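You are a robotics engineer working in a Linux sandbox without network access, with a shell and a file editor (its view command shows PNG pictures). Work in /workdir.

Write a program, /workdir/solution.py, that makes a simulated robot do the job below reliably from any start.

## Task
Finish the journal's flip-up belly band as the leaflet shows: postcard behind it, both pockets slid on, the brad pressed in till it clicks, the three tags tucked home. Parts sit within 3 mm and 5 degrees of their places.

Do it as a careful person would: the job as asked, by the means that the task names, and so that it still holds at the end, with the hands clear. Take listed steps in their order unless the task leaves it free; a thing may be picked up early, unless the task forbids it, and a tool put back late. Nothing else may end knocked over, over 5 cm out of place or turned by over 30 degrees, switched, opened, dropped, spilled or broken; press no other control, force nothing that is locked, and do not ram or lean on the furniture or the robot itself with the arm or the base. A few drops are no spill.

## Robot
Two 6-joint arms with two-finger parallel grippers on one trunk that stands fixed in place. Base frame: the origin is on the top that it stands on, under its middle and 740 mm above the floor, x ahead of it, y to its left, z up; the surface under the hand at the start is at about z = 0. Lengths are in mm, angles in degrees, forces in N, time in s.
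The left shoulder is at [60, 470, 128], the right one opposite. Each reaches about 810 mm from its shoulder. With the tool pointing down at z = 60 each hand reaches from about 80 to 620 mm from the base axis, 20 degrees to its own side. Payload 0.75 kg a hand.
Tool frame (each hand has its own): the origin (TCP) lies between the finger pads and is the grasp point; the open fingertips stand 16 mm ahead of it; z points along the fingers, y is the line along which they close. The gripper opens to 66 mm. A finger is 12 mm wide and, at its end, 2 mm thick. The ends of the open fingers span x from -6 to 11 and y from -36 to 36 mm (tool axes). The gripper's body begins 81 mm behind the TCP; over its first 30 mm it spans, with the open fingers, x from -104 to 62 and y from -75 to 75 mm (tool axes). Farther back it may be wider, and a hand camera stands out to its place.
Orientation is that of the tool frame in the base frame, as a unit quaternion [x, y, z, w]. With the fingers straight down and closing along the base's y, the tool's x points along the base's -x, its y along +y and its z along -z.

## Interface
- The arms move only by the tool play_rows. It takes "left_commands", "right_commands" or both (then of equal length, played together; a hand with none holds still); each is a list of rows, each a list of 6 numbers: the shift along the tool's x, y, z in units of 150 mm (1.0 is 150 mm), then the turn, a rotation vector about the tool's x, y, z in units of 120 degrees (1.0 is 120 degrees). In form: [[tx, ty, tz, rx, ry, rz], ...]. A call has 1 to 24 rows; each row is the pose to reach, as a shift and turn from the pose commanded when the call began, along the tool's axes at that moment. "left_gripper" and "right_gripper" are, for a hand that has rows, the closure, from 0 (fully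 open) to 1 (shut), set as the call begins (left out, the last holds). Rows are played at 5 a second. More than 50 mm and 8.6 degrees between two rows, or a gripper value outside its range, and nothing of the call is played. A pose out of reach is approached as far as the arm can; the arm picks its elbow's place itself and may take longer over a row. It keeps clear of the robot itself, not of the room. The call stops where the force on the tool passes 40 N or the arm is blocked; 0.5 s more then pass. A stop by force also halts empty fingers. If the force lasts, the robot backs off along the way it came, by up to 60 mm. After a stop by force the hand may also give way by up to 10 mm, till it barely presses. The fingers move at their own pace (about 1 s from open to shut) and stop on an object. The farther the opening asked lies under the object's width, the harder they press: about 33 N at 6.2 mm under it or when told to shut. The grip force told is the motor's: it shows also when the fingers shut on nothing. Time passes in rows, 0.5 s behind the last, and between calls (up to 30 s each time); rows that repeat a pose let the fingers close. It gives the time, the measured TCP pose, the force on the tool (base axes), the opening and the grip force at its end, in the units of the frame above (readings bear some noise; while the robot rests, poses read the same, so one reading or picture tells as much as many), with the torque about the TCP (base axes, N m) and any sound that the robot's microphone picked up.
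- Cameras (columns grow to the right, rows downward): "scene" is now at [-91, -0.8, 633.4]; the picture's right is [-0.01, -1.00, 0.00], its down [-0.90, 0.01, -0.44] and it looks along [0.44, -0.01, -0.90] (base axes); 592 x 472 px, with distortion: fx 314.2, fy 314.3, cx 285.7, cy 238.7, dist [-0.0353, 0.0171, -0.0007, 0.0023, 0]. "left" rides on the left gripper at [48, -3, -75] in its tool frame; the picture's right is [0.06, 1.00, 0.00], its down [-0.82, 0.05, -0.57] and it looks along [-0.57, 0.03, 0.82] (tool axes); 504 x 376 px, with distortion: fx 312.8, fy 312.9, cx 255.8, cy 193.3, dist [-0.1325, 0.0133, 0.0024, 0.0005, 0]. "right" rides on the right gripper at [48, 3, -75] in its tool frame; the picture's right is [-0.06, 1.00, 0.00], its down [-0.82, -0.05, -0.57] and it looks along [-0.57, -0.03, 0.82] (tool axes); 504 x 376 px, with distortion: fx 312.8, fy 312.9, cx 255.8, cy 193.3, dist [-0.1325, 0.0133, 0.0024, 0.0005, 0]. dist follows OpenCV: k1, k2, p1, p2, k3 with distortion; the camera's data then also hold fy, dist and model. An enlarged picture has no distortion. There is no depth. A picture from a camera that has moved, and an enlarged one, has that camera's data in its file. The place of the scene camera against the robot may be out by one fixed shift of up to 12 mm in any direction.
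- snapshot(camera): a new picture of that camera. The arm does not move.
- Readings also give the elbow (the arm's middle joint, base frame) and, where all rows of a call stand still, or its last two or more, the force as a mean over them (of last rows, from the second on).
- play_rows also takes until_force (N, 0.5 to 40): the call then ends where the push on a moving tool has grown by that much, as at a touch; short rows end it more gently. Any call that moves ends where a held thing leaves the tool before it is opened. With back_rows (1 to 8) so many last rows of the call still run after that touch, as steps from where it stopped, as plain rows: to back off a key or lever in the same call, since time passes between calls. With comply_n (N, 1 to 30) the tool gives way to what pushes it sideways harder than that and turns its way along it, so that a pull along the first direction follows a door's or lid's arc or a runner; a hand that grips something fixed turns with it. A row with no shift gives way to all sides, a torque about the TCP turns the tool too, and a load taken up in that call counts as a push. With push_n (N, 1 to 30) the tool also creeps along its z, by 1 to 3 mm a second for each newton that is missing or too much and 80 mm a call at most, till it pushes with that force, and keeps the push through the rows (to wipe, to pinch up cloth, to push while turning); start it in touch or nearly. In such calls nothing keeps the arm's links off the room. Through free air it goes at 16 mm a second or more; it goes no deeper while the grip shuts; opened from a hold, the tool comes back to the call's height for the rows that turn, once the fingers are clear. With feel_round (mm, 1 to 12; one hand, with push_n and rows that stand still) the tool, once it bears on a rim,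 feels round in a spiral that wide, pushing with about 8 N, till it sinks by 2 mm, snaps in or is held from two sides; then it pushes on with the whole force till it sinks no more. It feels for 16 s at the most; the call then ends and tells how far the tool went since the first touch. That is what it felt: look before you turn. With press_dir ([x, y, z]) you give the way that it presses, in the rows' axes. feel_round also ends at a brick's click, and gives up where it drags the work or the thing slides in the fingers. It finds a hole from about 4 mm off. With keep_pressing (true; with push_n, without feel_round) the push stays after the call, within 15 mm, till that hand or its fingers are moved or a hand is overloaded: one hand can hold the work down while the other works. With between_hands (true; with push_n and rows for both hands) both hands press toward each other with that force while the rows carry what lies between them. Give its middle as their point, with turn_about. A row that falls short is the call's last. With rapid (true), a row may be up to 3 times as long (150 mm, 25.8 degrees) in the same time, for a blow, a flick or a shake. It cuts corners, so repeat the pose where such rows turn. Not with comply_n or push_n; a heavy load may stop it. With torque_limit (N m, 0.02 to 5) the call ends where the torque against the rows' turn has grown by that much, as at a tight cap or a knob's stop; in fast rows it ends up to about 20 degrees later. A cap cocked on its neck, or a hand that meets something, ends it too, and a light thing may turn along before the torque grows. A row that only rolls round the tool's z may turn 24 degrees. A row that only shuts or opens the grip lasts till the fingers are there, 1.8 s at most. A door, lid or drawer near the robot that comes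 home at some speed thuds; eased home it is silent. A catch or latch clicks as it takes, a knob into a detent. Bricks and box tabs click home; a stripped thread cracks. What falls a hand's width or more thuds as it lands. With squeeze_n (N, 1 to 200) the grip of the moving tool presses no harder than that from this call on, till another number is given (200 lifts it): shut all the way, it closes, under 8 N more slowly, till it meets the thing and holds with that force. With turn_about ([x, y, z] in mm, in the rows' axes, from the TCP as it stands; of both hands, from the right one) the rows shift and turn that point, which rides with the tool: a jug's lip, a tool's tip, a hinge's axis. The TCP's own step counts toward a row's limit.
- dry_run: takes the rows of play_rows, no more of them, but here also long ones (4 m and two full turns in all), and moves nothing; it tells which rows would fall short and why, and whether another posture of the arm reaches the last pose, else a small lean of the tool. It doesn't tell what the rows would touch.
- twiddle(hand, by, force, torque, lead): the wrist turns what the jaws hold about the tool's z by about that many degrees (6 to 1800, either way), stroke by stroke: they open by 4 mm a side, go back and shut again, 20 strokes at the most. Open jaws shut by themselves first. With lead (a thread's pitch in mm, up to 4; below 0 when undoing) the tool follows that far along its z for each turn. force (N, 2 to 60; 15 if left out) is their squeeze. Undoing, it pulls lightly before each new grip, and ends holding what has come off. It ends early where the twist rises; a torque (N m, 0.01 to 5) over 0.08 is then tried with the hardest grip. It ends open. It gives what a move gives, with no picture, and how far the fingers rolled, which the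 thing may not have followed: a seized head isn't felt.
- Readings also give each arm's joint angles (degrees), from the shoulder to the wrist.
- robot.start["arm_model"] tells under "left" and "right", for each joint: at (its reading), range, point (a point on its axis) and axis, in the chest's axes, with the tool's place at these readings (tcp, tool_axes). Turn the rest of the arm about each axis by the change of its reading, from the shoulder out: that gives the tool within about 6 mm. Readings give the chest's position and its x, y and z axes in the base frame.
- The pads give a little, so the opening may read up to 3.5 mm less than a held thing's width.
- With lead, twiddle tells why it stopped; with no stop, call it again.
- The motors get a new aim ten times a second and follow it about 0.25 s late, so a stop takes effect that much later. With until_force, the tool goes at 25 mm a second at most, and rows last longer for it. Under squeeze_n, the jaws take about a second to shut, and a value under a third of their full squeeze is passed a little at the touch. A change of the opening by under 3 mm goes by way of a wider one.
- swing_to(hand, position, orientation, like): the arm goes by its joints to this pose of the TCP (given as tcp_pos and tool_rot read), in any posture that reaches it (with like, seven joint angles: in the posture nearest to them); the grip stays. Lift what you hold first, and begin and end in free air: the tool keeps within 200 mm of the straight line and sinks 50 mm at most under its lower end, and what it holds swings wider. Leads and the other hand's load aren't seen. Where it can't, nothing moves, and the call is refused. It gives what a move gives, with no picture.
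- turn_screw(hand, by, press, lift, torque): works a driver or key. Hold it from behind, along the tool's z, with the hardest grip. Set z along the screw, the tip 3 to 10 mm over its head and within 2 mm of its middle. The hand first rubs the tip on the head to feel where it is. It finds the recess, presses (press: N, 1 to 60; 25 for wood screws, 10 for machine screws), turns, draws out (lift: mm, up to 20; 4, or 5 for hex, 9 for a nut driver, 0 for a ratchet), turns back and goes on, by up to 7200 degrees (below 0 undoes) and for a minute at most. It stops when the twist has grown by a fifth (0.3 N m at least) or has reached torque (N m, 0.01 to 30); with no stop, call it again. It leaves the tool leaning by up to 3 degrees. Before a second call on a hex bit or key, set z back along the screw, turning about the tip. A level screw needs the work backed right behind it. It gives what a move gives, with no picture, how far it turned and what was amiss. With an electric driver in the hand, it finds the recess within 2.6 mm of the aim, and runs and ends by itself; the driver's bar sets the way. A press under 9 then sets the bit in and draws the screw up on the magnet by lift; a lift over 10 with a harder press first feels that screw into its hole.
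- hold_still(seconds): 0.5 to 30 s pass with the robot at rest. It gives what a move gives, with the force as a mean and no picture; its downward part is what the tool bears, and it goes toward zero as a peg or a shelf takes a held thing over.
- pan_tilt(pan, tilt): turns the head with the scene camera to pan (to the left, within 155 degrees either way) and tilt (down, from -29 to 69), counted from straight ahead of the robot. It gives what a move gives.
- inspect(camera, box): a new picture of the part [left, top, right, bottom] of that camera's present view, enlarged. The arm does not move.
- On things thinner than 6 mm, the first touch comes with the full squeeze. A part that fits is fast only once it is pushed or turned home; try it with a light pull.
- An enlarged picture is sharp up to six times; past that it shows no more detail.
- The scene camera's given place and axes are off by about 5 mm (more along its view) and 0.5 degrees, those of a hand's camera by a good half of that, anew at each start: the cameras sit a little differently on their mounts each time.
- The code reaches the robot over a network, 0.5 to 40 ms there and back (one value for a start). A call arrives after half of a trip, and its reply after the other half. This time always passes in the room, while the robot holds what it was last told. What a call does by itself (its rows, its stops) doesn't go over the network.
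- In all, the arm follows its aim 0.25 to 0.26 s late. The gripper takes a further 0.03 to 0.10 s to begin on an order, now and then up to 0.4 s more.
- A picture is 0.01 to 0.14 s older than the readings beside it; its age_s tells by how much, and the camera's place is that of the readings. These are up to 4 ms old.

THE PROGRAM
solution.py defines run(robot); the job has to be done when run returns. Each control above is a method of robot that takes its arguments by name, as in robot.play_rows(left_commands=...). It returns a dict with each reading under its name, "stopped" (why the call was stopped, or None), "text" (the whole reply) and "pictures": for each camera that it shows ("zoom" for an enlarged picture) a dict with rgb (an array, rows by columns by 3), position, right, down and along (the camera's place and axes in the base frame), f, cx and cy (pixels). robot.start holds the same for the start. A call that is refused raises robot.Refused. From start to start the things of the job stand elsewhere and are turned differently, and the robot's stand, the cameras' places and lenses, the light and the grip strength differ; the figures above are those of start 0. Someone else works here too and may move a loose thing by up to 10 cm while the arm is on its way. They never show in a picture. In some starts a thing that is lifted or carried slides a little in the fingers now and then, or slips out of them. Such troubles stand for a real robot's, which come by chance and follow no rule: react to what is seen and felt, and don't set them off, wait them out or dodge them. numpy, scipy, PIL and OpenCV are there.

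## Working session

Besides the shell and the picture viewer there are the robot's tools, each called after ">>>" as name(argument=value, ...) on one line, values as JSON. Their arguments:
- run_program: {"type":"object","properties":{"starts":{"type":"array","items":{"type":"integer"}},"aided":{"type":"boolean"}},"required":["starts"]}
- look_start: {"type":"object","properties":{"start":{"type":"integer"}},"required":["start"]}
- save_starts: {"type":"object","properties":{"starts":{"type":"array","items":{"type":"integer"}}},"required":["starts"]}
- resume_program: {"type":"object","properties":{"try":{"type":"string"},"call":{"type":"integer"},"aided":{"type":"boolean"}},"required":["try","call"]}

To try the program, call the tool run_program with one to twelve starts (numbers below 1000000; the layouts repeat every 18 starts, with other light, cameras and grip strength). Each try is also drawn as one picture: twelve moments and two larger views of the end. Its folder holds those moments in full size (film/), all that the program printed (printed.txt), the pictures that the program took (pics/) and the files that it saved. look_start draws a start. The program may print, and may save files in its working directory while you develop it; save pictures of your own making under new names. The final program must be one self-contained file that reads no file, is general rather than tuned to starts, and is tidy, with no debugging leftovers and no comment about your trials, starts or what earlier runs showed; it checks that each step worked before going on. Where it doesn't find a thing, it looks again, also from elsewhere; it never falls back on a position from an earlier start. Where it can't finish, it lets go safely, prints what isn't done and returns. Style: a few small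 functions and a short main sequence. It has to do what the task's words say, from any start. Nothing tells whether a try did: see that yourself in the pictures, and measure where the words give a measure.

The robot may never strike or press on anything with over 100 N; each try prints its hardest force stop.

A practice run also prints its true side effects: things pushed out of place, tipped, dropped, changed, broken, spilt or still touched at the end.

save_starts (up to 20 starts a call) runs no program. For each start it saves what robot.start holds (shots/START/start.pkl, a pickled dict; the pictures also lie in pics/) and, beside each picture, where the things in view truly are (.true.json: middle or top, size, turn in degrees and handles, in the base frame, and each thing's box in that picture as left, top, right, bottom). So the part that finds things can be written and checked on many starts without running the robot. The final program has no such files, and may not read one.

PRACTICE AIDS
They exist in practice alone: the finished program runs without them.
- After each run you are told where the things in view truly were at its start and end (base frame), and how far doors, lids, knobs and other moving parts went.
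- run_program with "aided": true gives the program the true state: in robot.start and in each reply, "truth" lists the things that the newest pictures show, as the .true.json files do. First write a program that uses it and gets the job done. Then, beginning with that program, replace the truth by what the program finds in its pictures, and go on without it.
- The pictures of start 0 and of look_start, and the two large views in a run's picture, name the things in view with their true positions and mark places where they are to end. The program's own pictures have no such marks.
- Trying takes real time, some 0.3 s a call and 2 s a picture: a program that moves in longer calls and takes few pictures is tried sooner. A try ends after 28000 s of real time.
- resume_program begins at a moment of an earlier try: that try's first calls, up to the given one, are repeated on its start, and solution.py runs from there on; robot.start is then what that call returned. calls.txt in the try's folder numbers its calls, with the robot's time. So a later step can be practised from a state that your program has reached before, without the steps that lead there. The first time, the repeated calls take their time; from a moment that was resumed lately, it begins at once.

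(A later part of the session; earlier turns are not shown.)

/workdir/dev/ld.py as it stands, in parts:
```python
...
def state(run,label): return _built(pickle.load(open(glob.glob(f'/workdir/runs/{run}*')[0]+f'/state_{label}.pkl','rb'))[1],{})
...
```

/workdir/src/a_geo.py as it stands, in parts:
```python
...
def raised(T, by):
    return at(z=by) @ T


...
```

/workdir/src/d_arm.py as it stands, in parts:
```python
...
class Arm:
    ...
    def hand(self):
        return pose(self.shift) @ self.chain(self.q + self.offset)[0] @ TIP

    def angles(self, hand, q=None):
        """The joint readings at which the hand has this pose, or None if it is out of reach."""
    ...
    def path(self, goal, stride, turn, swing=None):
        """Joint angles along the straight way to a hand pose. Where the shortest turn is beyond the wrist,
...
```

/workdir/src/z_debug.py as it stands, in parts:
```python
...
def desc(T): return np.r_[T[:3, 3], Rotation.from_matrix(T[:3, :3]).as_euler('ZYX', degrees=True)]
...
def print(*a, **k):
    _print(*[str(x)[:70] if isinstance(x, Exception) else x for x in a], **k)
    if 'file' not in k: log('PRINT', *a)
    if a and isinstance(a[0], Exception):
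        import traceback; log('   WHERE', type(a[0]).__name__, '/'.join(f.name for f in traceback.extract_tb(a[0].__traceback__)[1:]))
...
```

```bash
cd /workdir; cat src/f_steps.py; cat src/z_debug.py
```

```text
# ---------------------------------------------------------------- the band

def fold_band(desk):
    """Tip the band over from behind with the shut fingers; from lower down if it has fallen back."""
    arm = desk.right
    for first in (120, 172, None):
        J = survey(desk, 'journal')
        if band_is_down(desk):
            return
        if first is None:
            raise Trouble('the band has not folded down')
        points = [apply(J @ at(52, 106, 27.5, roll=-angle), (0, -110, 0)) for angle in range(first, 45, -12)]
        arcs = [[at(*point, heading, -55) for point in points] for heading in (90, 80, 70)]
        arc = next((arc for arc in arcs if arm.reaches(*arc)), arcs[0])
        aside = pose(J[:3, 0] * 70) @ arc[0]
        arm.grip(0)
        arm.hop(aside, 150)
        for goal in arc:
            arm.move(goal, stride=8)
        arm.move(pose(J[:3, 0] * 70 + (0, 0, 20)) @ arm.hand)
        arm.grip(66)
        park(arm)


# ---------------------------------------------------------------- the postcard, the pockets and the tags

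def grip_for(desk, name):
    """The arm for a part, and its hand's pose on it, leaning as little as the reach allows (None if too far)."""
    arm, (base, place) = desk.left if name == 'dotted tag' else desk.right, HOMES[name]
    grasp = {'postcard': at(-42, 0, 5.5, 180), 'pocket': at(0, 0, 1.8, 90),
             'tag': at(28, 0, 5.5, 90 * arm.sign)}[name.split()[-1]]
    for lean in (-15, -22, -30) if name == 'postcard' else (0, -10, -20, -30):
        if arm.reaches(*(raised(T @ grasp @ at(pitch=lean), 25) for T in (desk.where[name], desk.where[base] @ place))):
            return arm, grasp @ at(pitch=lean)
    return arm, None


def bring_over(desk, name):
    """Move a pocket or a tag that is out of reach or hemmed in to the postcard's empty stand."""
    survey(desk, 'board')
    goal = free_stand(desk) @ (at(-22, -10, yaw=135) if name == 'dotted tag' else at())
    if name.endswith('tag'):
        grasps = [at(28, 0, 5.5, yaw) for yaw in (-90, 90, 180, 0, 135, -135, 45, -45)]
    else:
        grasps = [at(x, 0, 6, yaw) for x in (-4, 8, -18) for yaw in (180, 0)] + [at(0, y, 3, 90) for y in (-17, 17)]
    for arm, lean, grasp in itertools.product((desk.right, desk.left), (0, -20), grasps):
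        grasp = grasp @ at(pitch=lean)
        hands = [raised(T @ grasp, 25) for T in (desk.where[name], goal)]
        if arm.reaches(*hands) and tilt_of(hands[0]) < 35 and has_room(desk, name, desk.where[name] @ grasp):
            look_at(desk, arm, name, grasp)
            hold = take(desk, arm, name, grasp)
            hold.lift()
            hold.set_down(goal)
            return park(arm)


def lay_postcard(hold):
    """Lay the postcard on the page; if the band is down already, beside it, to go under it."""
    place = HOMES['postcard'][1] @ at(-72 * hold.desk.folded)
    hold.carry(raised(hold.desk.where['journal'] @ place, 20))
    hold.arm.glide(hold.hand_for(raised(hold.sight() @ place, 4)), within=1)


def thread_pocket(hold):
    """Hold a pocket's channel before the band's tip and feel it on, from a little high to a little low."""
    desk, arm = hold.desk, hold.arm
    hold.carry(raised(desk.where['journal'] @ on_band(MOUTH - 10), 14))
    for _ in range(3):
        arm.glide(hold.hand_for(raised(hold.sight() @ on_band(MOUTH - 8), 1.5)), within=1)
        corner = apply(desk.where['journal'] @ at(z=PAGE), box(0, 120, -120, -30) @ np.eye(2, 3))
        J = hold.sight(near=corner, shape=np.vstack([SHAPES['journal'], BAND]))
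        arm.glide(hold.hand_for(raised(J @ on_band(MOUTH - 2), 1.2)), within=0.7)
        for height in np.linspace(1.2, -1.8, 7):
            arm.lean(hold.hand_for(raised(J @ on_band(MOUTH + 5), height)), stride=20)
            if (inv(J) @ hold.pose)[1, 3] > MOUTH + 3:
                break
        if (inv(hold.sight()) @ hold.pose)[1, 3] > MOUTH + 2:
            return arm.lean(hold.hand_for(J @ on_band(MOUTH + 20, 0.3)))
    raise Trouble(f'the {hold.name} does not go onto the band')


def start_tag(hold):
    """Rest a tag's nose on its pocket's lip and push it into the slot."""
    def nose_at(P, x, height):
        return hold.hand_for(P @ at(x, 0, 5.8 + height, pitch=-1.5) @ at(38))
    arm = hold.arm
    hold.carry(nose_at(hold.desk.where[HOMES[hold.name][0]], 27, 16) @ hold.inhand)
    for press in (1, 2, 0):
        arm.glide(nose_at(hold.sight(), 26, 5), within=1)
        P = hold.sight()
        arm.glide(nose_at(P, 24.5, 2.5), within=0.7)
        for x in (24, 20, 16, 12):
            arm.lean(nose_at(P, x, -press))
        P = hold.sight()
        if apply(inv(P) @ hold.pose, (-38, 0, 0))[0] < 16:
            return
        arm.lean(nose_at(P, 25, 1))
    raise Trouble(f'the {hold.name} does not go into its pocket')


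def is_started(name, T, slack):
    """Whether a part with this pose, on what it goes on or into, only has to slide to its place."""
    off = inv(HOMES[name][1]) @ T
    x, y, z = off[:3, 3]
    inside = {'postcard': -75 < x < 12 and abs(y) < 12, 'pocket': abs(x) < 4 and T[1, 3] > MOUTH + 6,
              'tag': -6 < x < 40 and abs(y) < 5}[name.split()[-1]]
    return inside and abs(z) < slack and abs(yaw_of(off)) < 15 and tilt_of(off) < 6


def slide_home(hold):
    """Slide a started part to its place in stages, measuring it after each."""
    desk, name, (base, place) = hold.desk, hold.name, HOMES[hold.name]
    desk.laid[name] = inv(desk.where[base]) @ hold.pose
    for stage in range(9):
        B = hold.sight()
        desk.laid[name] = inv(desk.where[base]) @ hold.pose
        if abs((inv(place) @ desk.laid[name])[0, 3]) < 8:
            B = desk.seat(name)
        x, y, z = apply(inv(B @ place), hold.pose[:3, 3])
        if norm((x, y, z / 2.5)) < 0.7 + 0.1 * stage:
            break
        if name.endswith('pocket'):
            short = min(y + 40, 0)
            goal = on_band(place[1, 3] + short, 2 if short < 0 else 0.3)
        else:
            short = np.sign(x) * max(abs(x) - 20, 0)
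            goal = place @ at(short, 0, 0.4)
        if abs(short) > 0:
            hold.arm.move(hold.hand_for(B @ goal), stride=5)
        else:
            hold.arm.glide(hold.hand_for(B @ goal), within=0.6, patience=4, learn=0.15)
            if norm((x, y, z / 2.5)) < 1.2 + 0.2 * stage:
                break
    desk.laid[name] = inv(desk.where[base]) @ hold.pose
    hold.release()


def look_home(desk, arm, name, grasp):
    """Hold the open hand over a part's place and measure what it goes on or into."""
    base, place = HOMES[name]
    arm.hop(desk.where[base] @ place @ grasp @ at(z=50))
    J = observe(desk, arm, 'journal', doubt=ROUGHLY)
    desk.follow_journal()
    if base in ON_BAND:
        desk.laid[base] = inv(J) @ observe(desk, arm, base, doubt=LEVEL)


def place_part(desk, name):
    """Get a flat part to its place from wherever it is now, till a look from above finds it there."""
    kind, (base, place) = name.split()[-1], HOMES[name]
    if name not in desk.laid:
        T = survey(desk, name)
        grasp = grip_for(desk, name)[1]
        if name == 'postcard':
            band_is_down(desk)
        elif not desk.covers(name, T) and (grasp is None or not has_room(desk, name, T @ grasp)):
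            bring_over(desk, name)
    for tolerance in (2, 2, 2.4, 2.8) if name in desk.laid else (1.5, 1.7, 2, 2.4, 2.8):
        arm, grasp = grip_for(desk, name)
        if grasp is None:
            raise Trouble(f'the {name} is out of reach')
        if kind == 'tag' or norm((desk.where[name] - desk.where['journal'])[:2, 3]) < 170:
            look_home(desk, arm, name, grasp)
        slack = 2.2 if desk.laid.pop(name, None) is None else 3.3
        T = look_at(desk, arm, name, grasp)
        if name == 'dotted tag' and desk.covers(name, T):
            observe(desk, arm, base, doubt=spread(2, 2, 1, 1.5), near=apply(desk.where[base], LID * (1.5, 1.5, 1)))
        if is_started(name, inv(desk.where[base]) @ T, slack):
            desk.laid[name], off = inv(desk.where[base]) @ T, inv(desk.seat(name) @ place) @ T
            if norm(off[:2, 3]) < tolerance and abs(yaw_of(off)) < 1.5 * tolerance:
                return
        hold = take(desk, arm, name, grasp)
        if name not in desk.laid:
            hold.lift()
            {'postcard': lay_postcard, 'pocket': thread_pocket, 'tag': start_tag}[kind](hold)
        slide_home(hold)
    raise Trouble(f'the {name} does not stay in its place')


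# ---------------------------------------------------------------- the brad

def ways_to_take(desk, T):
    """Each way to take the brad at T: the arm, the brad's pose spun to suit, and the hand's pose on it.
    The fingers close across its head or, if it lies on its side, also from end to end."""
    headward = yaw_of(T @ at(pitch=-90))
    headings = (45, 0, 90, -45, 135, -90) if abs(T[2, 2]) > 0.9 else (headward, headward + 180)
    ways = []
    for lean, heading in itertools.product((-20, 0, 20, -35, 32, -45, -48, -51), headings):
        B = spun(T, heading)
        slant = np.radians(lean) - np.arctan2(*(at(yaw=-heading) @ B)[[0, 2], 2])
        ways.append((B, at(-2 * np.sin(slant), 0, 0.3 + 2 * np.sin(slant) ** 2, pitch=np.degrees(slant))))
    for lean, yaw in itertools.product((0, -20, 20, -35), (90, -90)) if abs(T[2, 2]) < 0.2 else ():
        ways.append((spun(T, headward), at(2, 0, -3.5, pitch=-90) @ at(yaw=yaw, pitch=lean)))
    ways = [(arm, B, grasp) for arm in (desk.right, desk.left) for B, grasp in ways
            if is_clear(desk, B @ grasp) and arm.reaches(B @ grasp, B @ grasp @ at(z=50))]
    roomy = [(arm, B, grasp) for arm, B, grasp in ways if has_room(desk, 'brad', B @ grasp)]
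    return roomy or ways[2 * len(desk.tried['brad']):]


def plan_for_brad(desk, T):
    """A way to take the brad, and its goal: the band's hole if the hand can right it in one go,
    or else the postcard's stand, where it is to lie as near to its side as the hand can turn it."""
    ways, hole = ways_to_take(desk, T), desk.where['journal'] @ HOMES['brad'][1]
    choices = [[hole @ at(yaw=yaw) for yaw in (135, 45, 90, 180, 0)]]
    for tilt in (90, 100, 135, 180):
        rest = raised(free_stand(desk), -body(brad, at(pitch=tilt))[:, 2].min())
        choices.append([rest @ at(yaw=yaw, pitch=tilt) @ at(yaw=spin) for yaw in (45, -90, 90, 0) for spin in (0, 180)])
    for goals in choices:
        for (arm, B, grasp), goal in itertools.product(ways, goals):
            if is_clear(desk, goal @ grasp) and arm.reaches(goal @ grasp, raised(goal @ grasp, 30)):
                return arm, B, grasp, goal
    raise Trouble('the brad is out of reach')


def pick_up_brad(desk):
    """Take the brad so that it can go into the band's hole; returns the hold and its pose there."""
    for _ in range(4):
        arm, desk.where['brad'], grasp, goal = plan_for_brad(desk, find_brad(desk))
        park(desk.left if arm is desk.right else desk.right)
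        look_at(desk, arm, 'brad', grasp)
        hold = take(desk, arm, 'brad', grasp)
        hold.lift()
        if tilt_of(goal) < 45:
            return hold, goal
        hold.set_down(goal)
        park(arm)
    raise Trouble('the brad cannot be turned upright')


def feel_for_hole(hold, place):
    """Lower the brad at a place on the journal, and press if its pin goes in; returns whether it did."""
    arm = hold.arm
    arm.glide(hold.hand_for(hold.sight() @ place @ at(z=15)), within=1)
    hole = hold.sight() @ place
    arm.glide(hold.hand_for(raised(hole, 12)))
    for height in range(9, -10, -2):
        arm.lean(hold.hand_for(raised(hole, height)), stride=20)
        above = (hold.pose - hole)[2, 3]
        if hold.desk.has_clicked() or above > height + 5.5:
            break
    return hold.desk.has_clicked() or above < 6


def press_brad(desk):
    """Take the brad by its head, find the band's hole with its pin and press till it clicks."""
    if desk.laid.pop('brad', None) is None or not desk.has_clicked():
        hold, goal = pick_up_brad(desk)
        place = inv(desk.where['journal']) @ goal
        hold.carry(raised(goal, 22))
        desk.sounds.clear()
        if not any(feel_for_hole(hold, place @ at(*off)) for off in [(0, 0), *circle(0, 0, 1.3, 4), (3, 0), (-3, 0)]):
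            raise Trouble("the brad does not find the band's hole")
        hold.release()
    if not desk.has_clicked():
        raise Trouble('the brad has not clicked in')
    desk.laid['brad'] = HOMES['brad'][1]


# ---------------------------------------------------------------- the whole job

def clear_hands(desk):
    """Leave a started part where it is and put any other back, then open and park both hands."""
    hold = desk.hold
    if hold is not None:
        try:
            hold.check()
            if hold.name not in desk.laid:
                hold.arm.move(raised(hold.arm.hand, 15))
                hold.set_down(hold.origin)
        except Trouble:
            desk.laid.pop(hold.name, None)
    if desk.hold is not None:
        hold.release()
    for arm in (desk.left, desk.right):
        if arm.opening < 60:
            arm.grip(66)
        park(arm)


def attempt(desk, step, *arguments):
    """Do a step; if it goes wrong, clear the hands and do it again from what is to be seen then."""
    mishaps = Trouble, desk.robot.Refused, ValueError, LookupError, cv2.error
    for _ in range(6):
        try:
            step(desk, *arguments)
            clear_hands(desk)
            return True
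        except mishaps as trouble:
            print(trouble)
            with contextlib.suppress(*mishaps):
                clear_hands(desk)
    return False


def finish(desk, name):
    make_room(desk)
    desk.follow_journal()
    if name == 'band':
        fold_band(desk)
    elif name == 'brad':
        press_brad(desk)
    else:
        place_part(desk, name)


# The leaflet's order. A part that comes up again is looked at, and set right if later work has shifted it.
STEPS = ['postcard', 'band', 'rose pocket', 'blue pocket', 'postcard', 'rose pocket', 'brad',
         'kraft tag', 'striped tag', 'dotted tag', 'postcard', 'kraft tag', 'striped tag', 'brad']


def run(robot):
    desk, done = Desk(robot), {}
    if attempt(desk, get_ready) and all(attempt(desk, calibrate, arm) for arm in (desk.left, desk.right)):
        for name in STEPS:
            is_new = name not in done
            done[name] = attempt(desk, finish, name)
            if is_new and not done[name]:
                break
    missing = [name for name in dict.fromkeys(STEPS) if not done.get(name)]
    print('Not done: ' + ', '.join(missing) if missing else 'The belly band is finished.')


# ======== debug layer (development only)
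import pickle, time as _time, sys as _sys
np.set_printoptions(precision=2, suppress=True, linewidth=200)
_log = open('log.txt', 'w'); _n = [0]; _calls = [0]; _t0 = _time.time(); _truth = {}
def desc(T): return np.r_[T[:3, 3], Rotation.from_matrix(T[:3, :3]).as_euler('ZYX', degrees=True)]
def log(*a): print(f'[{_calls[0]} {_time.time() - _t0:.0f}s]', *a, file=_log, flush=True)
_print = print
def print(*a, **k):
    _print(*[str(x)[:70] if isinstance(x, Exception) else x for x in a], **k)
    if 'file' not in k: log('PRINT', *a)
    if a and isinstance(a[0], Exception):
        import traceback; log('   WHERE', type(a[0]).__name__, '/'.join(f.name for f in traceback.extract_tb(a[0].__traceback__)[1:]))
_pinit = Picture.__init__
def _pi(self, data, camera):
    _pinit(self, data, camera); _n[0] += 1; self.n = _n[0]; self.rgb = data['rgb']
Picture.__init__ = _pi
_fit = fit; _fits = []
def fit(pictures, shape, T, doubt, reach):
    out = _fit(pictures, shape, T, doubt, reach)
    f = _sys._getframe(1); loc = f.f_code.co_name == 'locate'
    if loc and (reach > 3 or out[1] <= f.f_locals['best'][1] + 0.04): return out
    f = f.f_back if f.f_code.co_name in ('refit', 'locate') else f; name = f.f_locals.get('name') or getattr(f.f_locals.get('self'), 'name', '')
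    d = twist(T, out[0]); k = len(_fits)
    if f.f_code.co_name == 'fit_brad':
        if reach > 3: return out
        if out[1] <= max(f.f_locals['best'][1], 0.55): _print(f"   hyp {f.f_locals['tilt']} {f.f_locals['yaw']} {out[1]:.2f} tilt {tilt_of(out[0]):.0f}", file=_steplog); return out
    log(f'fit{k} pic{pictures[0].n} {f.f_code.co_name} {name} sup {out[1]:.2f} at', desc(out[0]).round(1), 'd', np.r_[d[:3], np.degrees(d[3:])].round(1))
    _fits.append(0)
    pickle.dump(dict(pics=[dict(rgb=p.rgb, f=p.f, cx=p.centre[0], cy=p.centre[1], camera=p.camera, mask=np.packbits(np.isnan(p.log[..., 0]))) for p in pictures], shape='brad' if shape is brad else shape, T0=T, T=out[0], sup=out[1], doubt=doubt, reach=reach, name=name, by=f.f_code.co_name), open(f'fit{k}.pkl', 'wb'))
    return out
_steplog = open('steps.txt', 'w')
_play = Arm.play
def _pl(self, commands, **o):
    before = self.hand; r = _play(self, commands, **o); f = _sys._getframe(1); q = f.f_locals.get('q') if f.f_code.co_name == 'step' else None
    line = f"{_calls[0]} {self.side[0]} {f.f_back.f_code.co_name}/{f.f_code.co_name} at {desc(self.hand).round(1)} w {self.opening:.1f} g {self.grasp:.0f} F {np.round(r[self.side + '_ft_force'], 1)}"
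    if q is not None:
        e = twist(pose(self.shift) @ self.chain(q + self.offset)[0] @ TIP, self.hand)
        line += f" err {e[:3].round(1)} dq {np.degrees(self.q - q).round(2)} bias {np.degrees(self.bias).round(2)}"
    _print(line, file=_steplog, flush=True); return r
Arm.play = _pl
def shot(arm, points, margin, name):
    p = arm.camera.picture(arm.hand @ arm.eye, points, margin)
    pickle.dump(dict(rgb=p.rgb, f=p.f, cx=p.centre[0], cy=p.centre[1], camera=p.camera), open(name + '.pkl', 'wb')); cv2.imwrite(name + '.png', p.rgb[..., ::-1])
class _Spy:
    def __init__(s, robot): s._r = robot; s.start = robot.start; s.Refused = robot.Refused
    def __getattr__(s, n):
        def call(**k):
            r = getattr(s._r, n)(**k); _calls[0] += 1
            head = r['text'].split('time:')[0].strip() if n == 'play_rows' else ''
            known = ('time', 'left', 'right', 'chest', 'head', 'stopped', 'text', 'truth', 'pictures')
            extra = {a: b for a, b in r.items() if not a.startswith(known)} if n == 'play_rows' else {}
            if head or extra: log('NOTE', head[:300], extra)
            for t in r.get('truth', []):
                v = (t['centre'], t.get('yaw'), t.get('tilt'), t.get('now'), t.get('foot_top_z'))
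                if _truth.get(t['name']) != v and n != 'play_rows':
                    if t['name'] in _truth: log('   true', t['name'], *[x for x in v if x is not None])
                    _truth[t['name']] = v
            return r
        return call
_CL = ('Desk', 'Arm', 'Camera', 'Hold')
def _plain(o, memo):
    if isinstance(o, _Spy): return ('#robot',)
    if type(o).__name__ in _CL:
        if id(o) in memo: return ('#ref', id(o))
        memo.add(id(o)); d = dict(o.__dict__)
        if 'lens' in d: d['lens'] = {k: (v.shape if k == 'rgb' else v) for k, v in d['lens'].items()}
        return ('#obj', type(o).__name__, id(o), {k: _plain(v, memo) for k, v in d.items()})
    return o
def _built(o, robot, memo):
    if isinstance(o, tuple) and o and isinstance(o[0], str) and o[0].startswith('#'):
        if o[0] == '#robot': return robot
        if o[0] == '#ref': return memo[o[1]]
        x = memo[o[2]] = object.__new__(globals()[o[1]])
        for k, v in o[3].items(): setattr(x, k, _built(v, robot, memo))
        if hasattr(x, 'lens'): x.lens['rgb'] = np.zeros(x.lens['rgb'], np.uint8)
        return x
    return o
def checkpoint(desk, label):
    pickle.dump((_calls[0], _plain(desk, set())), open(f'state_{label}.pkl', 'wb')); log('CHECKPOINT', label)
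_attempt = attempt
def attempt(desk, step, *a):
    ok = _attempt(desk, step, *a); label = a[0].split()[0] if a and isinstance(a[0], str) else a[0].side if a else step.__name__
    while label in _labels: label += '2'
    _labels.add(label); checkpoint(desk, label); return ok
_labels = set()
_fb = fit_brad
def fit_brad(views, spots):
    pickle.dump(dict(pics=[dict(rgb=p.rgb, f=p.f, cx=p.centre[0], cy=p.centre[1], camera=p.camera, mask=np.packbits(np.isnan(p.log[..., 0]))) for p in views], spots=spots), open(f'views{_calls[0]}.pkl', 'wb'))
    T, s = _fb(views, spots); log(f'BRAD {len(views)} sup {s:.2f}', spots[-1].round() if T is None else (T[:3, 3].round(1), round(tilt_of(T)), round(yaw_of(T @ at(pitch=-90))))); return T, s
_pfb = plan_for_brad
def plan_for_brad(desk, T):
    r = _pfb(desk, T); log('PLAN', r[0].side, 'take', desc(r[1] @ r[2]).round(), 'put', desc(r[3] @ r[2]).round(), 'tilt', round(tilt_of(r[3]))); return r
_sight = Hold.sight
def _si(self, *a, **k):
    J = _sight(self, *a, **k); log('  rel', self.name, desc(inv(J @ HOMES[self.name][1]) @ self.pose).round(1), _sys._getframe(1).f_code.co_name); return J
Hold.sight = _si
_isst = is_started
def is_started(name, T, slack):
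    r = _isst(name, T, slack); d = desc(inv(HOMES[name][1]) @ T)
    if r or norm(d[:2]) < 40: log('LOOK' if r else 'NOTSTARTED', name, d.round(1))
    return r
_carry = Hold.carry; DROPS = []
def _ca(self, goal):
    if self.name in DROPS and tilt_of(goal) < 45 and norm((goal - self.pose)[:2, 3]) > 60:
        DROPS.remove(self.name); arm = self.arm
        def hop(g, height=75, stride=22):
            del arm.hop
            height = max(height, g[2, 3]); arm.move(raised(arm.hand, max(0, height - arm.hand[2, 3])))
            path = arm.path(raised(g, height - g[2, 3]), stride, 5); c = [arm.lead(q, b) for b, q in zip(path, path[1:])]
            k = np.random.default_rng(int(abs(arm.hand[0, 3]) * 1000)).uniform(0.05, 0.9); i = max(1, int(k * len(c)))
            arm.play(c[:i]); arm.play(c[i:i + 3], **{arm.side + '_gripper': 0})
            raise Trouble(f'DROP {self.name} at {k:.2f}')
        arm.hop = hop
    _carry(self, goal)
Hold.carry = _ca
def rest(desk, *names):
    for n in names: attempt(desk, finish, n)
_run = run
def run(robot):
    if '_STATES' in globals(): globals()['_STATE'] = _STATES[min(_STATES, key=lambda t: abs(t - robot.start['time']))]
    if '_STATE' in globals():
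        import base64
        _calls[0], st = pickle.loads(base64.b64decode(_STATE))
        desk = _built(st, _Spy(robot), {})
        desk.left.sounds = desk.right.sounds = desk.__dict__.setdefault('sounds', []); desk.__dict__.setdefault('tried', collections.defaultdict(list))
        try: go_on(desk)
        except Trouble as e: print('TROUBLE', e)
    else:
        log('TRUTH0', {a['name']: (a['centre'], a.get('yaw', 0)) for a in robot.start.get('truth', [])})
        try: _run(_Spy(robot))
        except Trouble as e: print('TROUBLE', e)
    log('end'); verdict(robot)
GOALS = {'fern postcard': (60, 5, 27, 0), 'rose pocket': (60, 50, 29, 0), 'blue pocket': (60, -40, 29, 0), 'brass brad': (60, -94, 29, None),
         'kraft button tag': (74, 50, 35, 0), 'striped button tag': (74, -40, 35, 0), 'dotted button tag': (-85.3, -60, 27, 180)}
def verdict(robot):
    if 'truth' not in robot.start: return
    t = {x['name']: x for x in robot.snapshot(camera='scene')['truth']}
    if 'open journal' not in t: return
    J = at(*t['open journal']['centre'][:2], 0, t['open journal']['yaw']); out = []
    for n, g in GOALS.items():
        if n not in t: out.append(n.split()[0] + ' unseen'); continue
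        e = apply(inv(J), t[n]['centre']) - g[:3]; y = 0 if g[3] is None else (t[n]['yaw'] - yaw_of(J) - g[3] + 90) % 180 - 90
        out.append(f"{n.split()[0]} -" if norm(e) > 30 else f"{n.split()[0]} {e[0]:.1f},{e[1]:.1f},{e[2]:.0f},{y:.0f}" + (' BAD' if norm(e) > 2.9 or abs(y) > 4 else ''))
    print('END', '; '.join(out), f'calls {_calls[0]}')
```

```bash
cd /workdir; cat lg.sh st.sh resume.sh multi.sh build.sh; ls runs; ls runs/050_start114* | head -30; cat runs/050_start114*/printed.txt
```

```text
#!/bin/bash
# lg.sh RUN [from-call] [to-call] [pattern] : compact log
awk -v n=${2:-0} -v m=${3:-99999} '{c=substr($1,2)+0} c>=n && c<=m' $(ls -d /workdir/runs/$1* | head -1)/log.txt | grep -E "${4:-.}" | sed 's/  */ /g; s/\[ /[/g; s/ pic[0-9]*//; s/ [0-9]*s\]/]/; s/\. / /g; s/\.\]/]/g; s/ button tag//' | cut -c1-130
#!/bin/bash
# st.sh RUN from to : steps
awk -v a=$2 -v b=$3 '$1>=a && $1<=b' $(ls -d /workdir/runs/$1* | head -1)/steps.txt | sed 's/  */ /g; s/\[ /[/g; s/glide\/step/./; s/dq.*//' | cut -c1-150
#!/bin/bash
# resume.sh RUN LABEL extra.py : solution.py that goes on (go_on(desk) in extra.py) from that checkpoint
cd /workdir; ./build.sh $3
python - "$1" "$2" <<'PY'
import sys,glob,base64,pickle
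f=glob.glob(f'/workdir/runs/{sys.argv[1]}*/state_{sys.argv[2]}.pkl')[0]; b=open(f,'rb').read()
open('/workdir/solution.py','a').write(f"\n_STATE = {base64.b64encode(b)!r}\n"); print(f.split('/')[3], 'call', pickle.loads(b)[0])
PY
#!/bin/bash
# multi.sh extra.py RUN:LABEL[:call] ... : solution.py that goes on from the checkpoint whose time matches
cd /workdir; ./build.sh $1; shift
python - "$@" <<'PY'
import sys,glob,base64,pickle
S={}
for a in sys.argv[1:]:
    run,label,*c=a.split(':'); d=f'/workdir/runs/{run}'; n,st=pickle.load(open(f'{d}/state_{label}.pkl','rb')); n=int(c[0]) if c else n
    t=[float(l.split()[1]) for l in open(d+'/calls.txt') if l.split() and l.split()[0]==str(n)][0]
    S[t]=base64.b64encode(pickle.dumps((n,st))); print(run,'call',n,'time',t)
open('/workdir/solution.py','a').write(f"\n_STATES = {S!r}\n")
PY
#!/bin/bash
cd /workdir/src; if [ "$1" = final ]; then cat [a-y]_*.py > ../solution.py; else cat [a-y]_*.py z_debug.py $1 > ../solution.py; fi; python -m py_compile ../solution.py
040_start1
040_start4
041_start0
041_start1
041_start16
041_start5
041_start7
041_start9
042_start1
043_start7
044_start7
045_start16
046_start1
046_start16
046_start3
046_start7
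047_start7
048_start1
049_start12
049_start16
049_start2
049_start8
050_start110
050_start111
050_start112
050_start114
050_start115
050_start118
050_start12
050_start121
050_start122
050_start123
050_start8
calls.txt
film
film.png
fit0.pkl
fit1.pkl
fit10.pkl
fit100.pkl
fit101.pkl
fit102.pkl
fit103.pkl
fit104.pkl
fit105.pkl
fit106.pkl
fit107.pkl
fit108.pkl
fit109.pkl
fit11.pkl
fit110.pkl
fit111.pkl
fit112.pkl
fit113.pkl
fit114.pkl
fit115.pkl
fit116.pkl
fit117.pkl
fit118.pkl
fit119.pkl
fit12.pkl
fit120.pkl
fit121.pkl
the left hand has met something
the right arm was stopped (stopped in row 14 (right hand): the force o
the right arm was stopped (out of reach)
the right arm was stopped (out of reach)
the right arm was stopped (out of reach)
the right arm was stopped (out of reach)
Not done: dotted tag
END fern unseen; rose -0.8,-2.1,0,0; blue -1.0,-0.3,0,-1; brass -0.4,-0.8,0,0; kraft -0.8,-0.9,0,0; striped -1.5,-2.2,0,-1; dotted - calls 649
```

```bash
cd /workdir; ./lg.sh 050_start114 500 700 'PRINT|WHERE|look_for|CHECK|NOTE' | cut -c1-200 | head -70
```

```text
[500] CHECKPOINT striped
[502] fit190 look_for journal sup 0.91 at [250.8 77.3 0.1 -99.4 -0 -0 ] d [0.7 0.1 0.1 -0 0 0 ]
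[504] fit191 look_for dotted tag sup 0.96 at [231.6 -244.6 15.7 90 -0.5 -0.1] d [-0.3 0.1 0.6 0.5 -0 0.2]
[506] fit192 look_for board sup 1.00 at [254.7 -200.3 -1.9 89.9 -0.1 0 ] d [-0.1 -0.4 -1.9 0.1 0 0.1]
[549] PRINT the left hand has met something
[549] WHERE Trouble finish/place_part/take/glide/step
[552] fit200 look_for journal sup 0.60 at [250.9 77.3 -0.2 -99.4 0 0 ] d [-0.9 1.4 -0.2 0 -0 0.1]
[552] fit201 look_for journal sup 0.60 at [250.9 77.3 -0.2 -99.4 0 0 ] d [-0.9 1.4 -0.2 0 -0 0.1]
[552] fit202 look_for journal sup 0.60 at [250.9 77.3 -0.2 -99.4 0 0 ] d [0 -0 -0 -0 -0 -0]
[552] fit203 look_for journal sup 0.59 at [250.9 77.3 -0.2 -99.4 0 0 ] d [-0.9 1.4 -0.2 0 -0 0.1]
[552] fit204 look_for journal sup 0.59 at [251 77.3 -0.2 -99.4 0 0 ] d [0 -0 -0 0 -0 -0]
[554] fit205 look_for journal sup 0.60 at [251 77.3 -0.1 -99.4 0 0 ] d [-2.7 -0.9 -0.1 0 -0 0.6]
[554] fit206 look_for journal sup 0.61 at [251 77.3 -0.2 -99.4 0 0 ] d [-2.7 -0.9 -0.2 0 -0 0.6]
[554] fit207 look_for journal sup 0.60 at [251 77.3 -0.2 -99.4 0 0 ] d [-0 -0 -0 -0 -0 -0]
[554] fit208 look_for journal sup 0.51 at [245.9 76.9 4.1 -99.9 -0.8 1.9] d [-7.8 -1.2 4.1 -1.1 -1.8 0.1]
[554] fit209 look_for journal sup 0.50 at [245.9 76.9 4.2 -99.9 -0.8 1.9] d [-0 -0 0.1 -0 0 0 ]
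[556] fit210 look_for journal sup 0.60 at [251 77.3 -0.1 -99.4 0 0 ] d [-2.7 -0.5 -0.1 0 -0 0.6]
[556] fit211 look_for journal sup 0.60 at [251 77.3 -0.2 -99.4 0 0 ] d [-2.7 -0.5 -0.2 0 -0 0.6]
[556] fit212 look_for journal sup 0.59 at [251 77.3 -0.2 -99.4 0 0 ] d [0 0 -0 0 -0 0]
[556] fit213 look_for journal sup 0.50 at [245.9 77 4.2 -99.9 -0.8 1.9] d [-7.8 -0.8 4.2 -1.1 -1.8 0.1]
[556] fit214 look_for journal sup 0.50 at [245.9 77 4.3 -99.9 -0.8 1.9] d [-0 -0 0 -0 0 -0]
[558] fit215 look_for dotted tag sup 0.41 at [163.3 -147.9 16.2 44.9 -0.2 -2.4] d [-0.1 0.1 1.1 -1.5 -1.8 0.1]
[560] fit216 look_for dotted tag sup 0.40 at [163.1 -147.9 16.3 44.9 -0.3 -2.3] d [-0.1 0 1.2 -1.4 -1.9 0.1]
[560] fit217 look_for dotted tag sup 0.45 at [162.3 -146.5 6.1 45.4 -1.4 24 ] d [0.3 -0.2 -0.7 -0.3 -0 -0.1]
[562] fit218 look_for dotted tag sup 0.21 at [443.3 110 14.8 -167.3 -0.9 0.2] d [-0.2 0.1 -0.1 -0.4 0.7 0.7]
[562] fit219 look_for dotted tag sup 0.36 at [459.7 112.8 0.3 -172.5 0.7 0.8] d [0.8 0.1 0.2 -0.7 -0.7 -0.1]
[562] fit220 look_for dotted tag sup 0.40 at [443.1 109 18.8 -172.1 -2.7 -10.5] d [0.5 0.1 0.1 0.4 1.3 0.1]
[562] fit221 look_for dotted tag sup 0.46 at [442.3 113.1 28.6 -175.7 11.2 -8.2] d [0.1 0 -0.1 0.3 0 0 ]
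[565] fit222 look_for dotted tag sup 0.59 at [160.8 -149 15.2 44.1 -1.4 -0.9] d [0 -0.4 0.3 0.4 -1.2 -0.7]
[567] fit223 look_for dotted tag sup 0.57 at [160.2 -150 14.7 44 -1.3 -1 ] d [0 -0.1 0 0.4 -1.2 -0.7]
[569] fit224 look_for dotted tag sup 0.58 at [159.6 -151 14.5 43.9 -1.2 -1.1] d [-0 -0.1 -0.1 0.3 -1.2 -0.7]
[572] fit225 look_for board sup 0.80 at [254.6 -200.1 -1.7 89.9 -0.1 0 ] d [-0.1 0.2 -1.7 0.1 0 -0 ]
[573] NOTE {'stops so far': '1, the hardest at 40 N'}
[573] PRINT the right arm was stopped (stopped in row 14 (right hand): the force o
[573] WHERE Trouble finish/place_part/bring_over/look_at/hop/move/_pl/play
[575] fit226 look_for journal sup 0.60 at [250.9 77.3 -0.1 -99.4 0.1 0 ] d [-0.1 0 -0.1 0.1 -0 -0 ]
[575] fit227 look_for journal sup 0.51 at [245.9 77.1 4 -99.9 -0.7 1.9] d [-5.1 -0.2 4 -1 -1.8 -0.4]
[575] fit228 look_for journal sup 0.52 at [245.8 77 4.2 -99.9 -0.7 1.9] d [-0.1 -0 0.2 -0 0 -0 ]
[575] fit229 look_for journal sup 0.52 at [245.8 77 4.2 -99.9 -0.7 1.9] d [-5.1 -0.3 4.2 -1 -1.8 -0.4]
[575] fit230 look_for journal sup 0.51 at [245.8 77 4.2 -99.9 -0.7 1.9] d [-0 -0 0 -0 0 0]
[577] fit231 look_for journal sup 0.62 at [250.9 77.3 -0.1 -99.4 0 0 ] d [-2.8 -0.9 -0.1 0 -0 0.6]
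[577] fit232 look_for journal sup 0.62 at [251 77.3 -0.2 -99.4 0.1 0 ] d [-2.7 -0.9 -0.2 0 -0.1 0.6]
[577] fit233 look_for journal sup 0.62 at [251 77.3 -0.2 -99.4 0.1 0 ] d [0 -0 -0 -0 -0 -0]
[577] fit234 look_for journal sup 0.54 at [245.9 77 4.2 -99.9 -0.7 1.9] d [-7.8 -1.2 4.2 -1.1 -1.8 0.1]
[577] fit235 look_for journal sup 0.53 at [245.8 77 4.3 -99.9 -0.7 1.9] d [-0 -0 0.1 0 0 0 ]
[579] fit236 look_for journal sup 0.61 at [250.9 77.3 -0.1 -99.4 0 0 ] d [-2.8 -0.5 -0.1 0 -0 0.6]
[579] fit237 look_for journal sup 0.61 at [250.9 77.3 -0.1 -99.4 0 0 ] d [-2.8 -0.5 -0.1 0 -0 0.6]
[579] fit238 look_for journal sup 0.61 at [250.9 77.3 -0.1 -99.4 0 0 ] d [0 -0 -0 -0 -0 -0]
[579] fit239 look_for journal sup 0.52 at [245.9 77 4.3 -99.9 -0.7 1.9] d [-7.8 -0.8 4.3 -1.1 -1.8 0.2]
[579] fit240 look_for journal sup 0.51 at [245.8 77 4.3 -99.9 -0.7 1.9] d [-0 -0 0.1 -0 0 -0 ]
[581] fit241 look_for dotted tag sup 0.63 at [163.3 -148 14.7 44.9 -0 -0 ] d [0 -0 -0.1 0 -0.1 0 ]
[583] fit242 look_for dotted tag sup 0.65 at [163.3 -148.1 14.4 45 0.2 0.6] d [0.1 -0 -0.3 0.3 0.4 -0 ]
[585] fit243 look_for dotted tag sup 0.62 at [163.4 -148 14.4 45 -0.3 -0 ] d [0.1 -0.1 -0.4 0.2 -0.1 0.2]
[587] fit244 look_for board sup 0.56 at [254.5 -200 -1.5 89.9 -0.1 0 ] d [-0 0.1 -1.5 0.1 0 0 ]
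[587] fit245 look_for board sup 0.55 at [254.8 -200.3 -2.1 89.9 0 -0.1] d [0.2 -0.2 -2.1 -0 -0.1 0 ]
[587] fit246 look_for board sup 0.56 at [254.9 -200.3 -2.3 89.9 0 -0.1] d [0.1 -0.1 -0.2 -0 -0 0 ]
[587] fit247 look_for board sup 0.56 at [254.9 -200.3 -2.3 89.9 0 -0.1] d [0.3 -0.2 -2.3 -0 -0.1 0 ]
[587] fit248 look_for board sup 0.56 at [254.9 -200.4 -2.3 89.9 0.1 -0.1] d [0 -0 -0 -0 -0 0]
[589] fit249 look_for board sup 0.15 at [197.8 -323.3 0.1 -28.1 0.1 0 ] d [1.2 -0.8 0.1 0.1 0.1 -0.1]
[589] fit250 look_for board sup 0.15 at [198.2 -323.8 -0.2 -28 1 -0.7] d [1.7 -1.3 -0.2 -0.2 1.2 0 ]
[589] fit251 look_for board sup 0.17 at [197.8 -323.6 -0.1 -28.1 1 -1.1] d [-0.4 0.2 0.1 -0.3 0.2 -0.1]
[589] fit252 look_for board sup 0.17 at [200.7 -325.3 -1.9 -28.2 2 -1.8] d [4.1 -2.8 -1.9 -0.7 2.6 -0.2]
[589] fit253 look_for board sup 0.17 at [200.7 -325.3 -2.3 -28.2 1.9 -1.8] d [0 -0 -0.4 -0 -0 0 ]
[591] fit254 look_for board sup 0.29 at [528.1 126.3 0 -92.2 -1 -0.3] d [-3.1 -0.6 0 -1 0.3 -0.2]
[591] fit255 look_for board sup 0.48 at [528.3 118 2 -91.4 -0 0.8] d [-2.9 -8.9 2 -0 -0.8 0.6]
[591] fit256 look_for board sup 0.48 at [527.7 118 2.6 -91.4 -0 0.7] d [-0.6 -0 0.6 -0 0.1 -0 ]
[591] fit257 look_for board sup 0.51 at [525 117.9 5.4 -91.5 -0.1 0.4] d [-6.2 -9 5.4 -0.1 -0.4 0.5]
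[591] fit258 look_for board sup 0.52 at [524.1 117.9 6.3 -91.4 -0 0.3] d [-0.9 -0 0.9 0 0.1 0 ]
[592] NOTE {'stops so far': '1, the hardest at 40 N'}
[592] PRINT the right arm was stopped (out of reach)
```

```bash
cd /workdir; ./st.sh 050_start114 535 660 | cut -c1-140; grep -n "" runs/050_start114/calls.txt | sed -n 548,556p | cut -c1-200
```

```text
535 r release/grip at [181.4 -128.8 22.1 -45.1 0. 0.9] w 28.0 g 0 F [-0.5 -0.3 -0.2]
536 r release/move at [180.6 -130.4 45.3 -45.1 -0.3 0.4] w 28.0 g 0 F [-0.6 0.8 -2.5]
537 r release/grip at [181.1 -129.9 46.3 -45. -0.3 0.6] w 66.0 g 0 F [0.9 1.5 -2. ]
538 r park/move at [180.4 -131.9 73. -45. -0.5 0.1] w 66.0 g 0 F [-0.6 -0.2 -3.2]
539 r park/move at [189.1 -427.9 247.4 30.7 0. 1. ] w 66.0 g 0 F [1.1 1.4 -2.6]
540 l hop/move at [192.7 203.4 76.7 -9.3 -20.5 0.1] w 66.1 g 0 F [0. 3.7 0.6]
542 l hop/move at [170.6 -115.6 82.3 -44.9 -20.5 0.2] w 66.1 g 0 F [-0.5 8.3 -1.6]
543 l hop/move at [170.3 -115.5 77.5 -45.2 -20.5 0.1] w 66.1 g 0 F [-0.2 -1.5 2.6]
545 l take/move at [179.1 -123.9 45.3 -45.1 -20.4 0. ] w 66.1 g 0 F [-1.1 7.5 -0.4]
547 l take/grip at [179. -126.1 45.8 -45.2 -20.3 -0. ] w 28.1 g 0 F [-0.8 7.1 0. ]
548 l . at [179.6 -125.5 44.7 -45.2 -20.3 0.1] w 28.1 g 0 F [0.7 -2.7 1.1] err [0.4 0.8 3. ] 
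549 l . at [179.8 -126.3 44.6 -45.3 -20.5 0.1] w 28.1 g 0 F [0.2 1.3 1.1] err [0.4 0.3 6.9] 
550 l clear_hands/grip at [179.9 -126.2 44.3 -45. -20.5 -0. ] w 66.2 g 0 F [-0.4 1.4 0.7]
563 r hop/move at [247.3 -299.6 196.7 80.2 0.1 0.7] w 66.0 g 0 F [-1.8 -2.1 -1.9]
570 r park/move at [189.7 -427.1 249.1 30.8 0. 1. ] w 66.0 g 0 F [1.2 1.5 -2.4]
548:548 561.9 s play_rows
549:549 562.9 s play_rows
550:550 564.2 s play_rows
551:551 564.2 s inspect
552:552 564.3 s inspect
553:553 564.8 s inspect
554:554 565.1 s inspect
555:555 565.7 s inspect
556:556 566.0 s inspect
```

```bash
cd /workdir; cat dev/ld.py; cat > dev/t1.py <<'E'
from ld import *
desk = state('050_start114', 'dotted')
a = desk.left
print(np.degrees(a.q).round(1), np.degrees(a.range).round(), S.desc(a.hand).round(1))
for dz in (0, 10, 20, 30):
    q = a.angles(S.raised(a.hand, dz), a.q); print(dz, None if q is None else np.degrees(q).round(1))
try: print(len(a.path(S.raised(a.hand, 75 - a.hand[2,3]), 22, 5)))
except Exception as e: print(repr(e))
E
cd dev; python t1.py
```

```text
exec(open('/workdir/dev/t.py').read())
for f in ('d_arm','e_task','f_steps'): exec(open(f'/workdir/src/{f}.py').read())
def _built(o, memo):
    if isinstance(o, tuple) and o and isinstance(o[0], str) and o[0].startswith('#'):
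        if o[0] == '#robot': return None
        if o[0] == '#ref': return memo[o[1]]
        x = memo[o[2]] = object.__new__(globals()[o[1]])
        for k, v in o[3].items(): setattr(x, k, _built(v, memo))
        return x
    return o
def state(run,label): return _built(pickle.load(open(glob.glob(f'/workdir/runs/{run}*')[0]+f'/state_{label}.pkl','rb'))[1],{})
def views(f):
    d=pickle.load(open(f,'rb')); ps=[]
    for x in d['pics']:
        p=Picture(x,x['camera']); p.rgb=x['rgb']; m=np.unpackbits(x['mask'])[:p.log.size//3].reshape(p.log.shape[:2])>0; p.log[m]=np.nan; ps.append(p)
    return ps,d['spots']Traceback (most recent call last):
  File "/workdir/dev/t1.py", line 4, in <module>
    print(np.degrees(a.q).round(1), np.degrees(a.range).round(), S.desc(a.hand).round(1))
                                                                 ^
NameError: name 'S' is not defined
```

```bash
cd /workdir/dev; sed -i 's/S\.//g' t1.py; python t1.py
```

```text
[ 84.5  46.9  51.7 -16.6  65.1  41.6] [[-175.  175.]
 [-104.   70.]
 [   2.  178.]
 [-175.  175.]
 [-105.  126.]
 [-175.  175.]] [ 179.9 -126.2   44.3  -45.   -20.5   -0. ]
0 [ 84.5  46.9  51.7 -16.6  65.1  41.6]
10 [ 84.5  46.5  50.5 -16.4  66.6  41.2]
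20 [ 84.5  46.2  49.1 -16.3  68.2  40.8]
30 [ 84.5  46.   47.7 -16.1  69.9  40.3]
3
```

```bash
cd /workdir/dev; cat > lag.py <<'E'
import glob,re,numpy as np,sys
rows=[]
for f in sorted(glob.glob('/workdir/runs/%s*/steps.txt'%(sys.argv[1] if len(sys.argv)>1 else '050'))):
    prev={}
    for l in open(f):
        if not l[0].isdigit(): continue
        side=l.split()[1]; arrs=[np.array(a.split(),float) for a in re.findall(r'\[([^\]]*)\]',l)]
        p=arrs[0]
        if 'dq' in l and side in prev and 'glide/step' in l:
            err,dq,b=arrs[2],arrs[3],arrs[4]
            goalz=p[2]-err[2]; dz=goalz-prev[side][2]
            r=np.hypot(p[0]-60,p[1]-(470 if side=='l' else -470))
            rows.append((f.split('/')[3],side,r,dz,err[2],dq[1],b[1],p[2],p[2]-prev[side][2],arrs[1][2]))
        prev[side]=p
for side in 'lr':
  for lo,hi in ((200,380),(380,460),(460,540),(540,700)):
    R=[x for x in rows if x[1]==side and lo<=x[2]<hi and x[3]<-2.5 and x[7]>28]
    if not R: continue
    A=np.array([x[2:] for x in R]); mv=A[A[:,6]<-1.5]
    need=mv[:,4]-mv[:,3]
    print(side,lo,hi,len(A),'stuck',len(A)-len(mv),'errz',np.percentile(A[:,2],[5,50,95]).round(1),'need(bias-dq)',np.percentile(need,[5,25,50,75,95]).round(2),'Fz',np.percentile(mv[:,7],[5,50,95]).round(1))
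for run in sorted({x[0] for x in rows}):
    R=np.array([x[2:] for x in rows if x[0]==run and x[1]=='l' and x[2]>560 and x[3]<-2.5])
    if len(R): print(run, 'r',R[0,0].round(), 'need', (R[:,4]-R[:,3]).round(2), 'moved', R[:,6].round(0))
E
python lag.py
```

```text
l 200 380 34 stuck 14 errz [-0.2  1.   3.1] need(bias-dq) [0.03 0.08 0.29 0.34 0.52] Fz [0.  2.  3.9]
l 540 700 46 stuck 26 errz [1.3 4.  7.2] need(bias-dq) [0.35 0.47 0.58 0.65 0.78] Fz [-0.3  0.6  2. ]
r 200 380 80 stuck 1 errz [-1.2  0.3  1.4] need(bias-dq) [-0.23 -0.04  0.09  0.19  0.28] Fz [0.4 2.1 3. ]
r 380 460 101 stuck 5 errz [-0.9  0.6  2.4] need(bias-dq) [-0.21 -0.01  0.1   0.22  0.39] Fz [-0.2  1.6  2.6]
r 460 540 200 stuck 50 errz [-1.5  1.2  4.3] need(bias-dq) [-0.17 -0.02  0.11  0.28  0.58] Fz [-0.7  1.2  2.8]
r 540 700 56 stuck 10 errz [-1.8  0.8  2.8] need(bias-dq) [-0.22 -0.05  0.06  0.1   0.23] Fz [-0.1  1.1  2.1]
050_start110 r 600.0 need [0.49 0.78 0.65 0.59 0.59 0.65 0.94 0.86 0.76 0.64] moved [ 0. -2. -4. -4. -1. -2.  1. -5. -2. -4.]
050_start111 r 600.0 need [0.35 0.7  0.37 0.77 0.36 0.85 0.34 0.64 0.49 0.56 0.3  0.52 0.84 0.81
 0.88 0.91 0.54] moved [-2.  2.  0. -1.  0.  0. -0. -4. -5. -2. -1. -2. -0. -1. -0. -2. -5.]
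050_start112 r 629.0 need [0.43 0.73] moved [ 1. -1.]
050_start114 r 607.0 need [0.33 0.72] moved [-1. -0.]
050_start12 r 599.0 need [0.48 1.06 0.37 0.56 0.41 0.7 ] moved [ 0. -1. -1. -1.  0. -3.]
050_start121 r 597.0 need [0.35 0.44 0.63 0.48 0.49 0.38 0.46] moved [-0. -4. -3. -3. -2. -4. -2.]
050_start122 r 606.0 need [0.29 0.56 0.43 0.43 0.62 0.87 0.4  0.57] moved [-4.  0. -6. -1. -2. -2. -5. -3.]
050_start123 r 621.0 need [0.32 0.49 0.69 0.36 0.37 0.42 0.26 0.38] moved [-1. -4. -4. -1. -3. -1. -6. -2.]
```

```bash
cd /workdir/dev; cat >> lag.py <<'E'
print('UP')
for side in 'lr':
  for lo,hi in ((200,380),(380,460),(460,540),(540,700)):
    R=[x for x in rows if x[1]==side and lo<=x[2]<hi and x[3]>2.0]
    if not R: continue
    A=np.array([x[2:] for x in R]); mv=A[A[:,6]>1.5]
    need=mv[:,4]-mv[:,3]
    if len(mv): print(side,lo,hi,len(A),'stuck',len(A)-len(mv),'errz',np.percentile(A[:,2],[5,50,95]).round(1),'need(bias-dq)',np.percentile(need,[5,25,50,75,95]).round(2),'Fz',np.percentile(mv[:,7],[5,50,95]).round(1))
for run in sorted({x[0] for x in rows}):
  out=[]
  for side in 'lr':
    for sg in (-1,1):
      R=np.array([x[2:] for x in rows if x[0]==run and x[1]==side and sg*x[3]>2 and sg*x[8]>1.5 and x[7]>28])
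      out.append(f"{side}{sg:+d} {np.median(R[:,4]-R[:,3]):.2f} ({len(R)})" if len(R) else '-')
  print(run,out)
E
python lag.py | sed -n '/UP/,$p'
```

```text
UP
l 200 380 7 stuck 5 errz [-3.4 -2.1 -0.9] need(bias-dq) [-0.39 -0.32 -0.23 -0.14 -0.07] Fz [-2.3 -1.   0.2]
l 540 700 15 stuck 1 errz [-2.2  0.   1.4] need(bias-dq) [0.28 0.4  0.49 0.55 0.67] Fz [-3.  -2.1 -0.7]
r 200 380 131 stuck 1 errz [-2.6 -1.3 -0. ] need(bias-dq) [-0.48 -0.27 -0.09 -0.01  0.17] Fz [-4.2 -3.1 -1.8]
r 380 460 93 stuck 6 errz [-3.3 -1.7  0.7] need(bias-dq) [-0.45 -0.2  -0.09  0.04  0.23] Fz [-3.8 -2.8 -1.8]
r 460 540 47 stuck 21 errz [-3.5 -1.7  0. ] need(bias-dq) [-0.49 -0.33 -0.13 -0.01  0.14] Fz [-3.6 -2.3 -0.3]
r 540 700 8 stuck 7 errz [-2.4 -2.   0.1] need(bias-dq) [0.14 0.14 0.14 0.14 0.14] Fz [-0.4 -0.4 -0.4]
050_start110 ['l-1 0.65 (6)', 'l+1 0.56 (1)', 'r-1 0.27 (43)', 'r+1 -0.04 (7)']
050_start111 ['l-1 0.35 (11)', 'l+1 0.49 (2)', 'r-1 0.07 (48)', 'r+1 -0.05 (9)']
050_start112 ['-', '-', 'r-1 0.15 (38)', 'r+1 0.12 (5)']
050_start114 ['-', '-', 'r-1 -0.02 (31)', 'r+1 -0.33 (8)']
050_start115 ['l-1 0.29 (1)', '-', 'r-1 0.03 (16)', 'r+1 -0.10 (3)']
050_start118 ['-', 'l+1 -0.23 (2)', 'r-1 -0.06 (5)', 'r+1 -0.26 (9)']
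050_start12 ['l-1 0.70 (1)', '-', 'r-1 -0.07 (40)', 'r+1 0.09 (9)']
050_start121 ['l-1 0.41 (8)', 'l+1 0.48 (2)', 'r-1 0.17 (39)', 'r+1 -0.01 (9)']
050_start122 ['l-1 0.35 (7)', 'l+1 0.61 (2)', 'r-1 0.22 (49)', 'r+1 -0.13 (8)']
050_start123 ['l-1 0.31 (8)', 'l+1 0.33 (1)', 'r-1 0.12 (41)', 'r+1 -0.05 (9)']
050_start8 ['-', '-', 'r-1 -0.02 (45)', 'r+1 -0.20 (9)']
```

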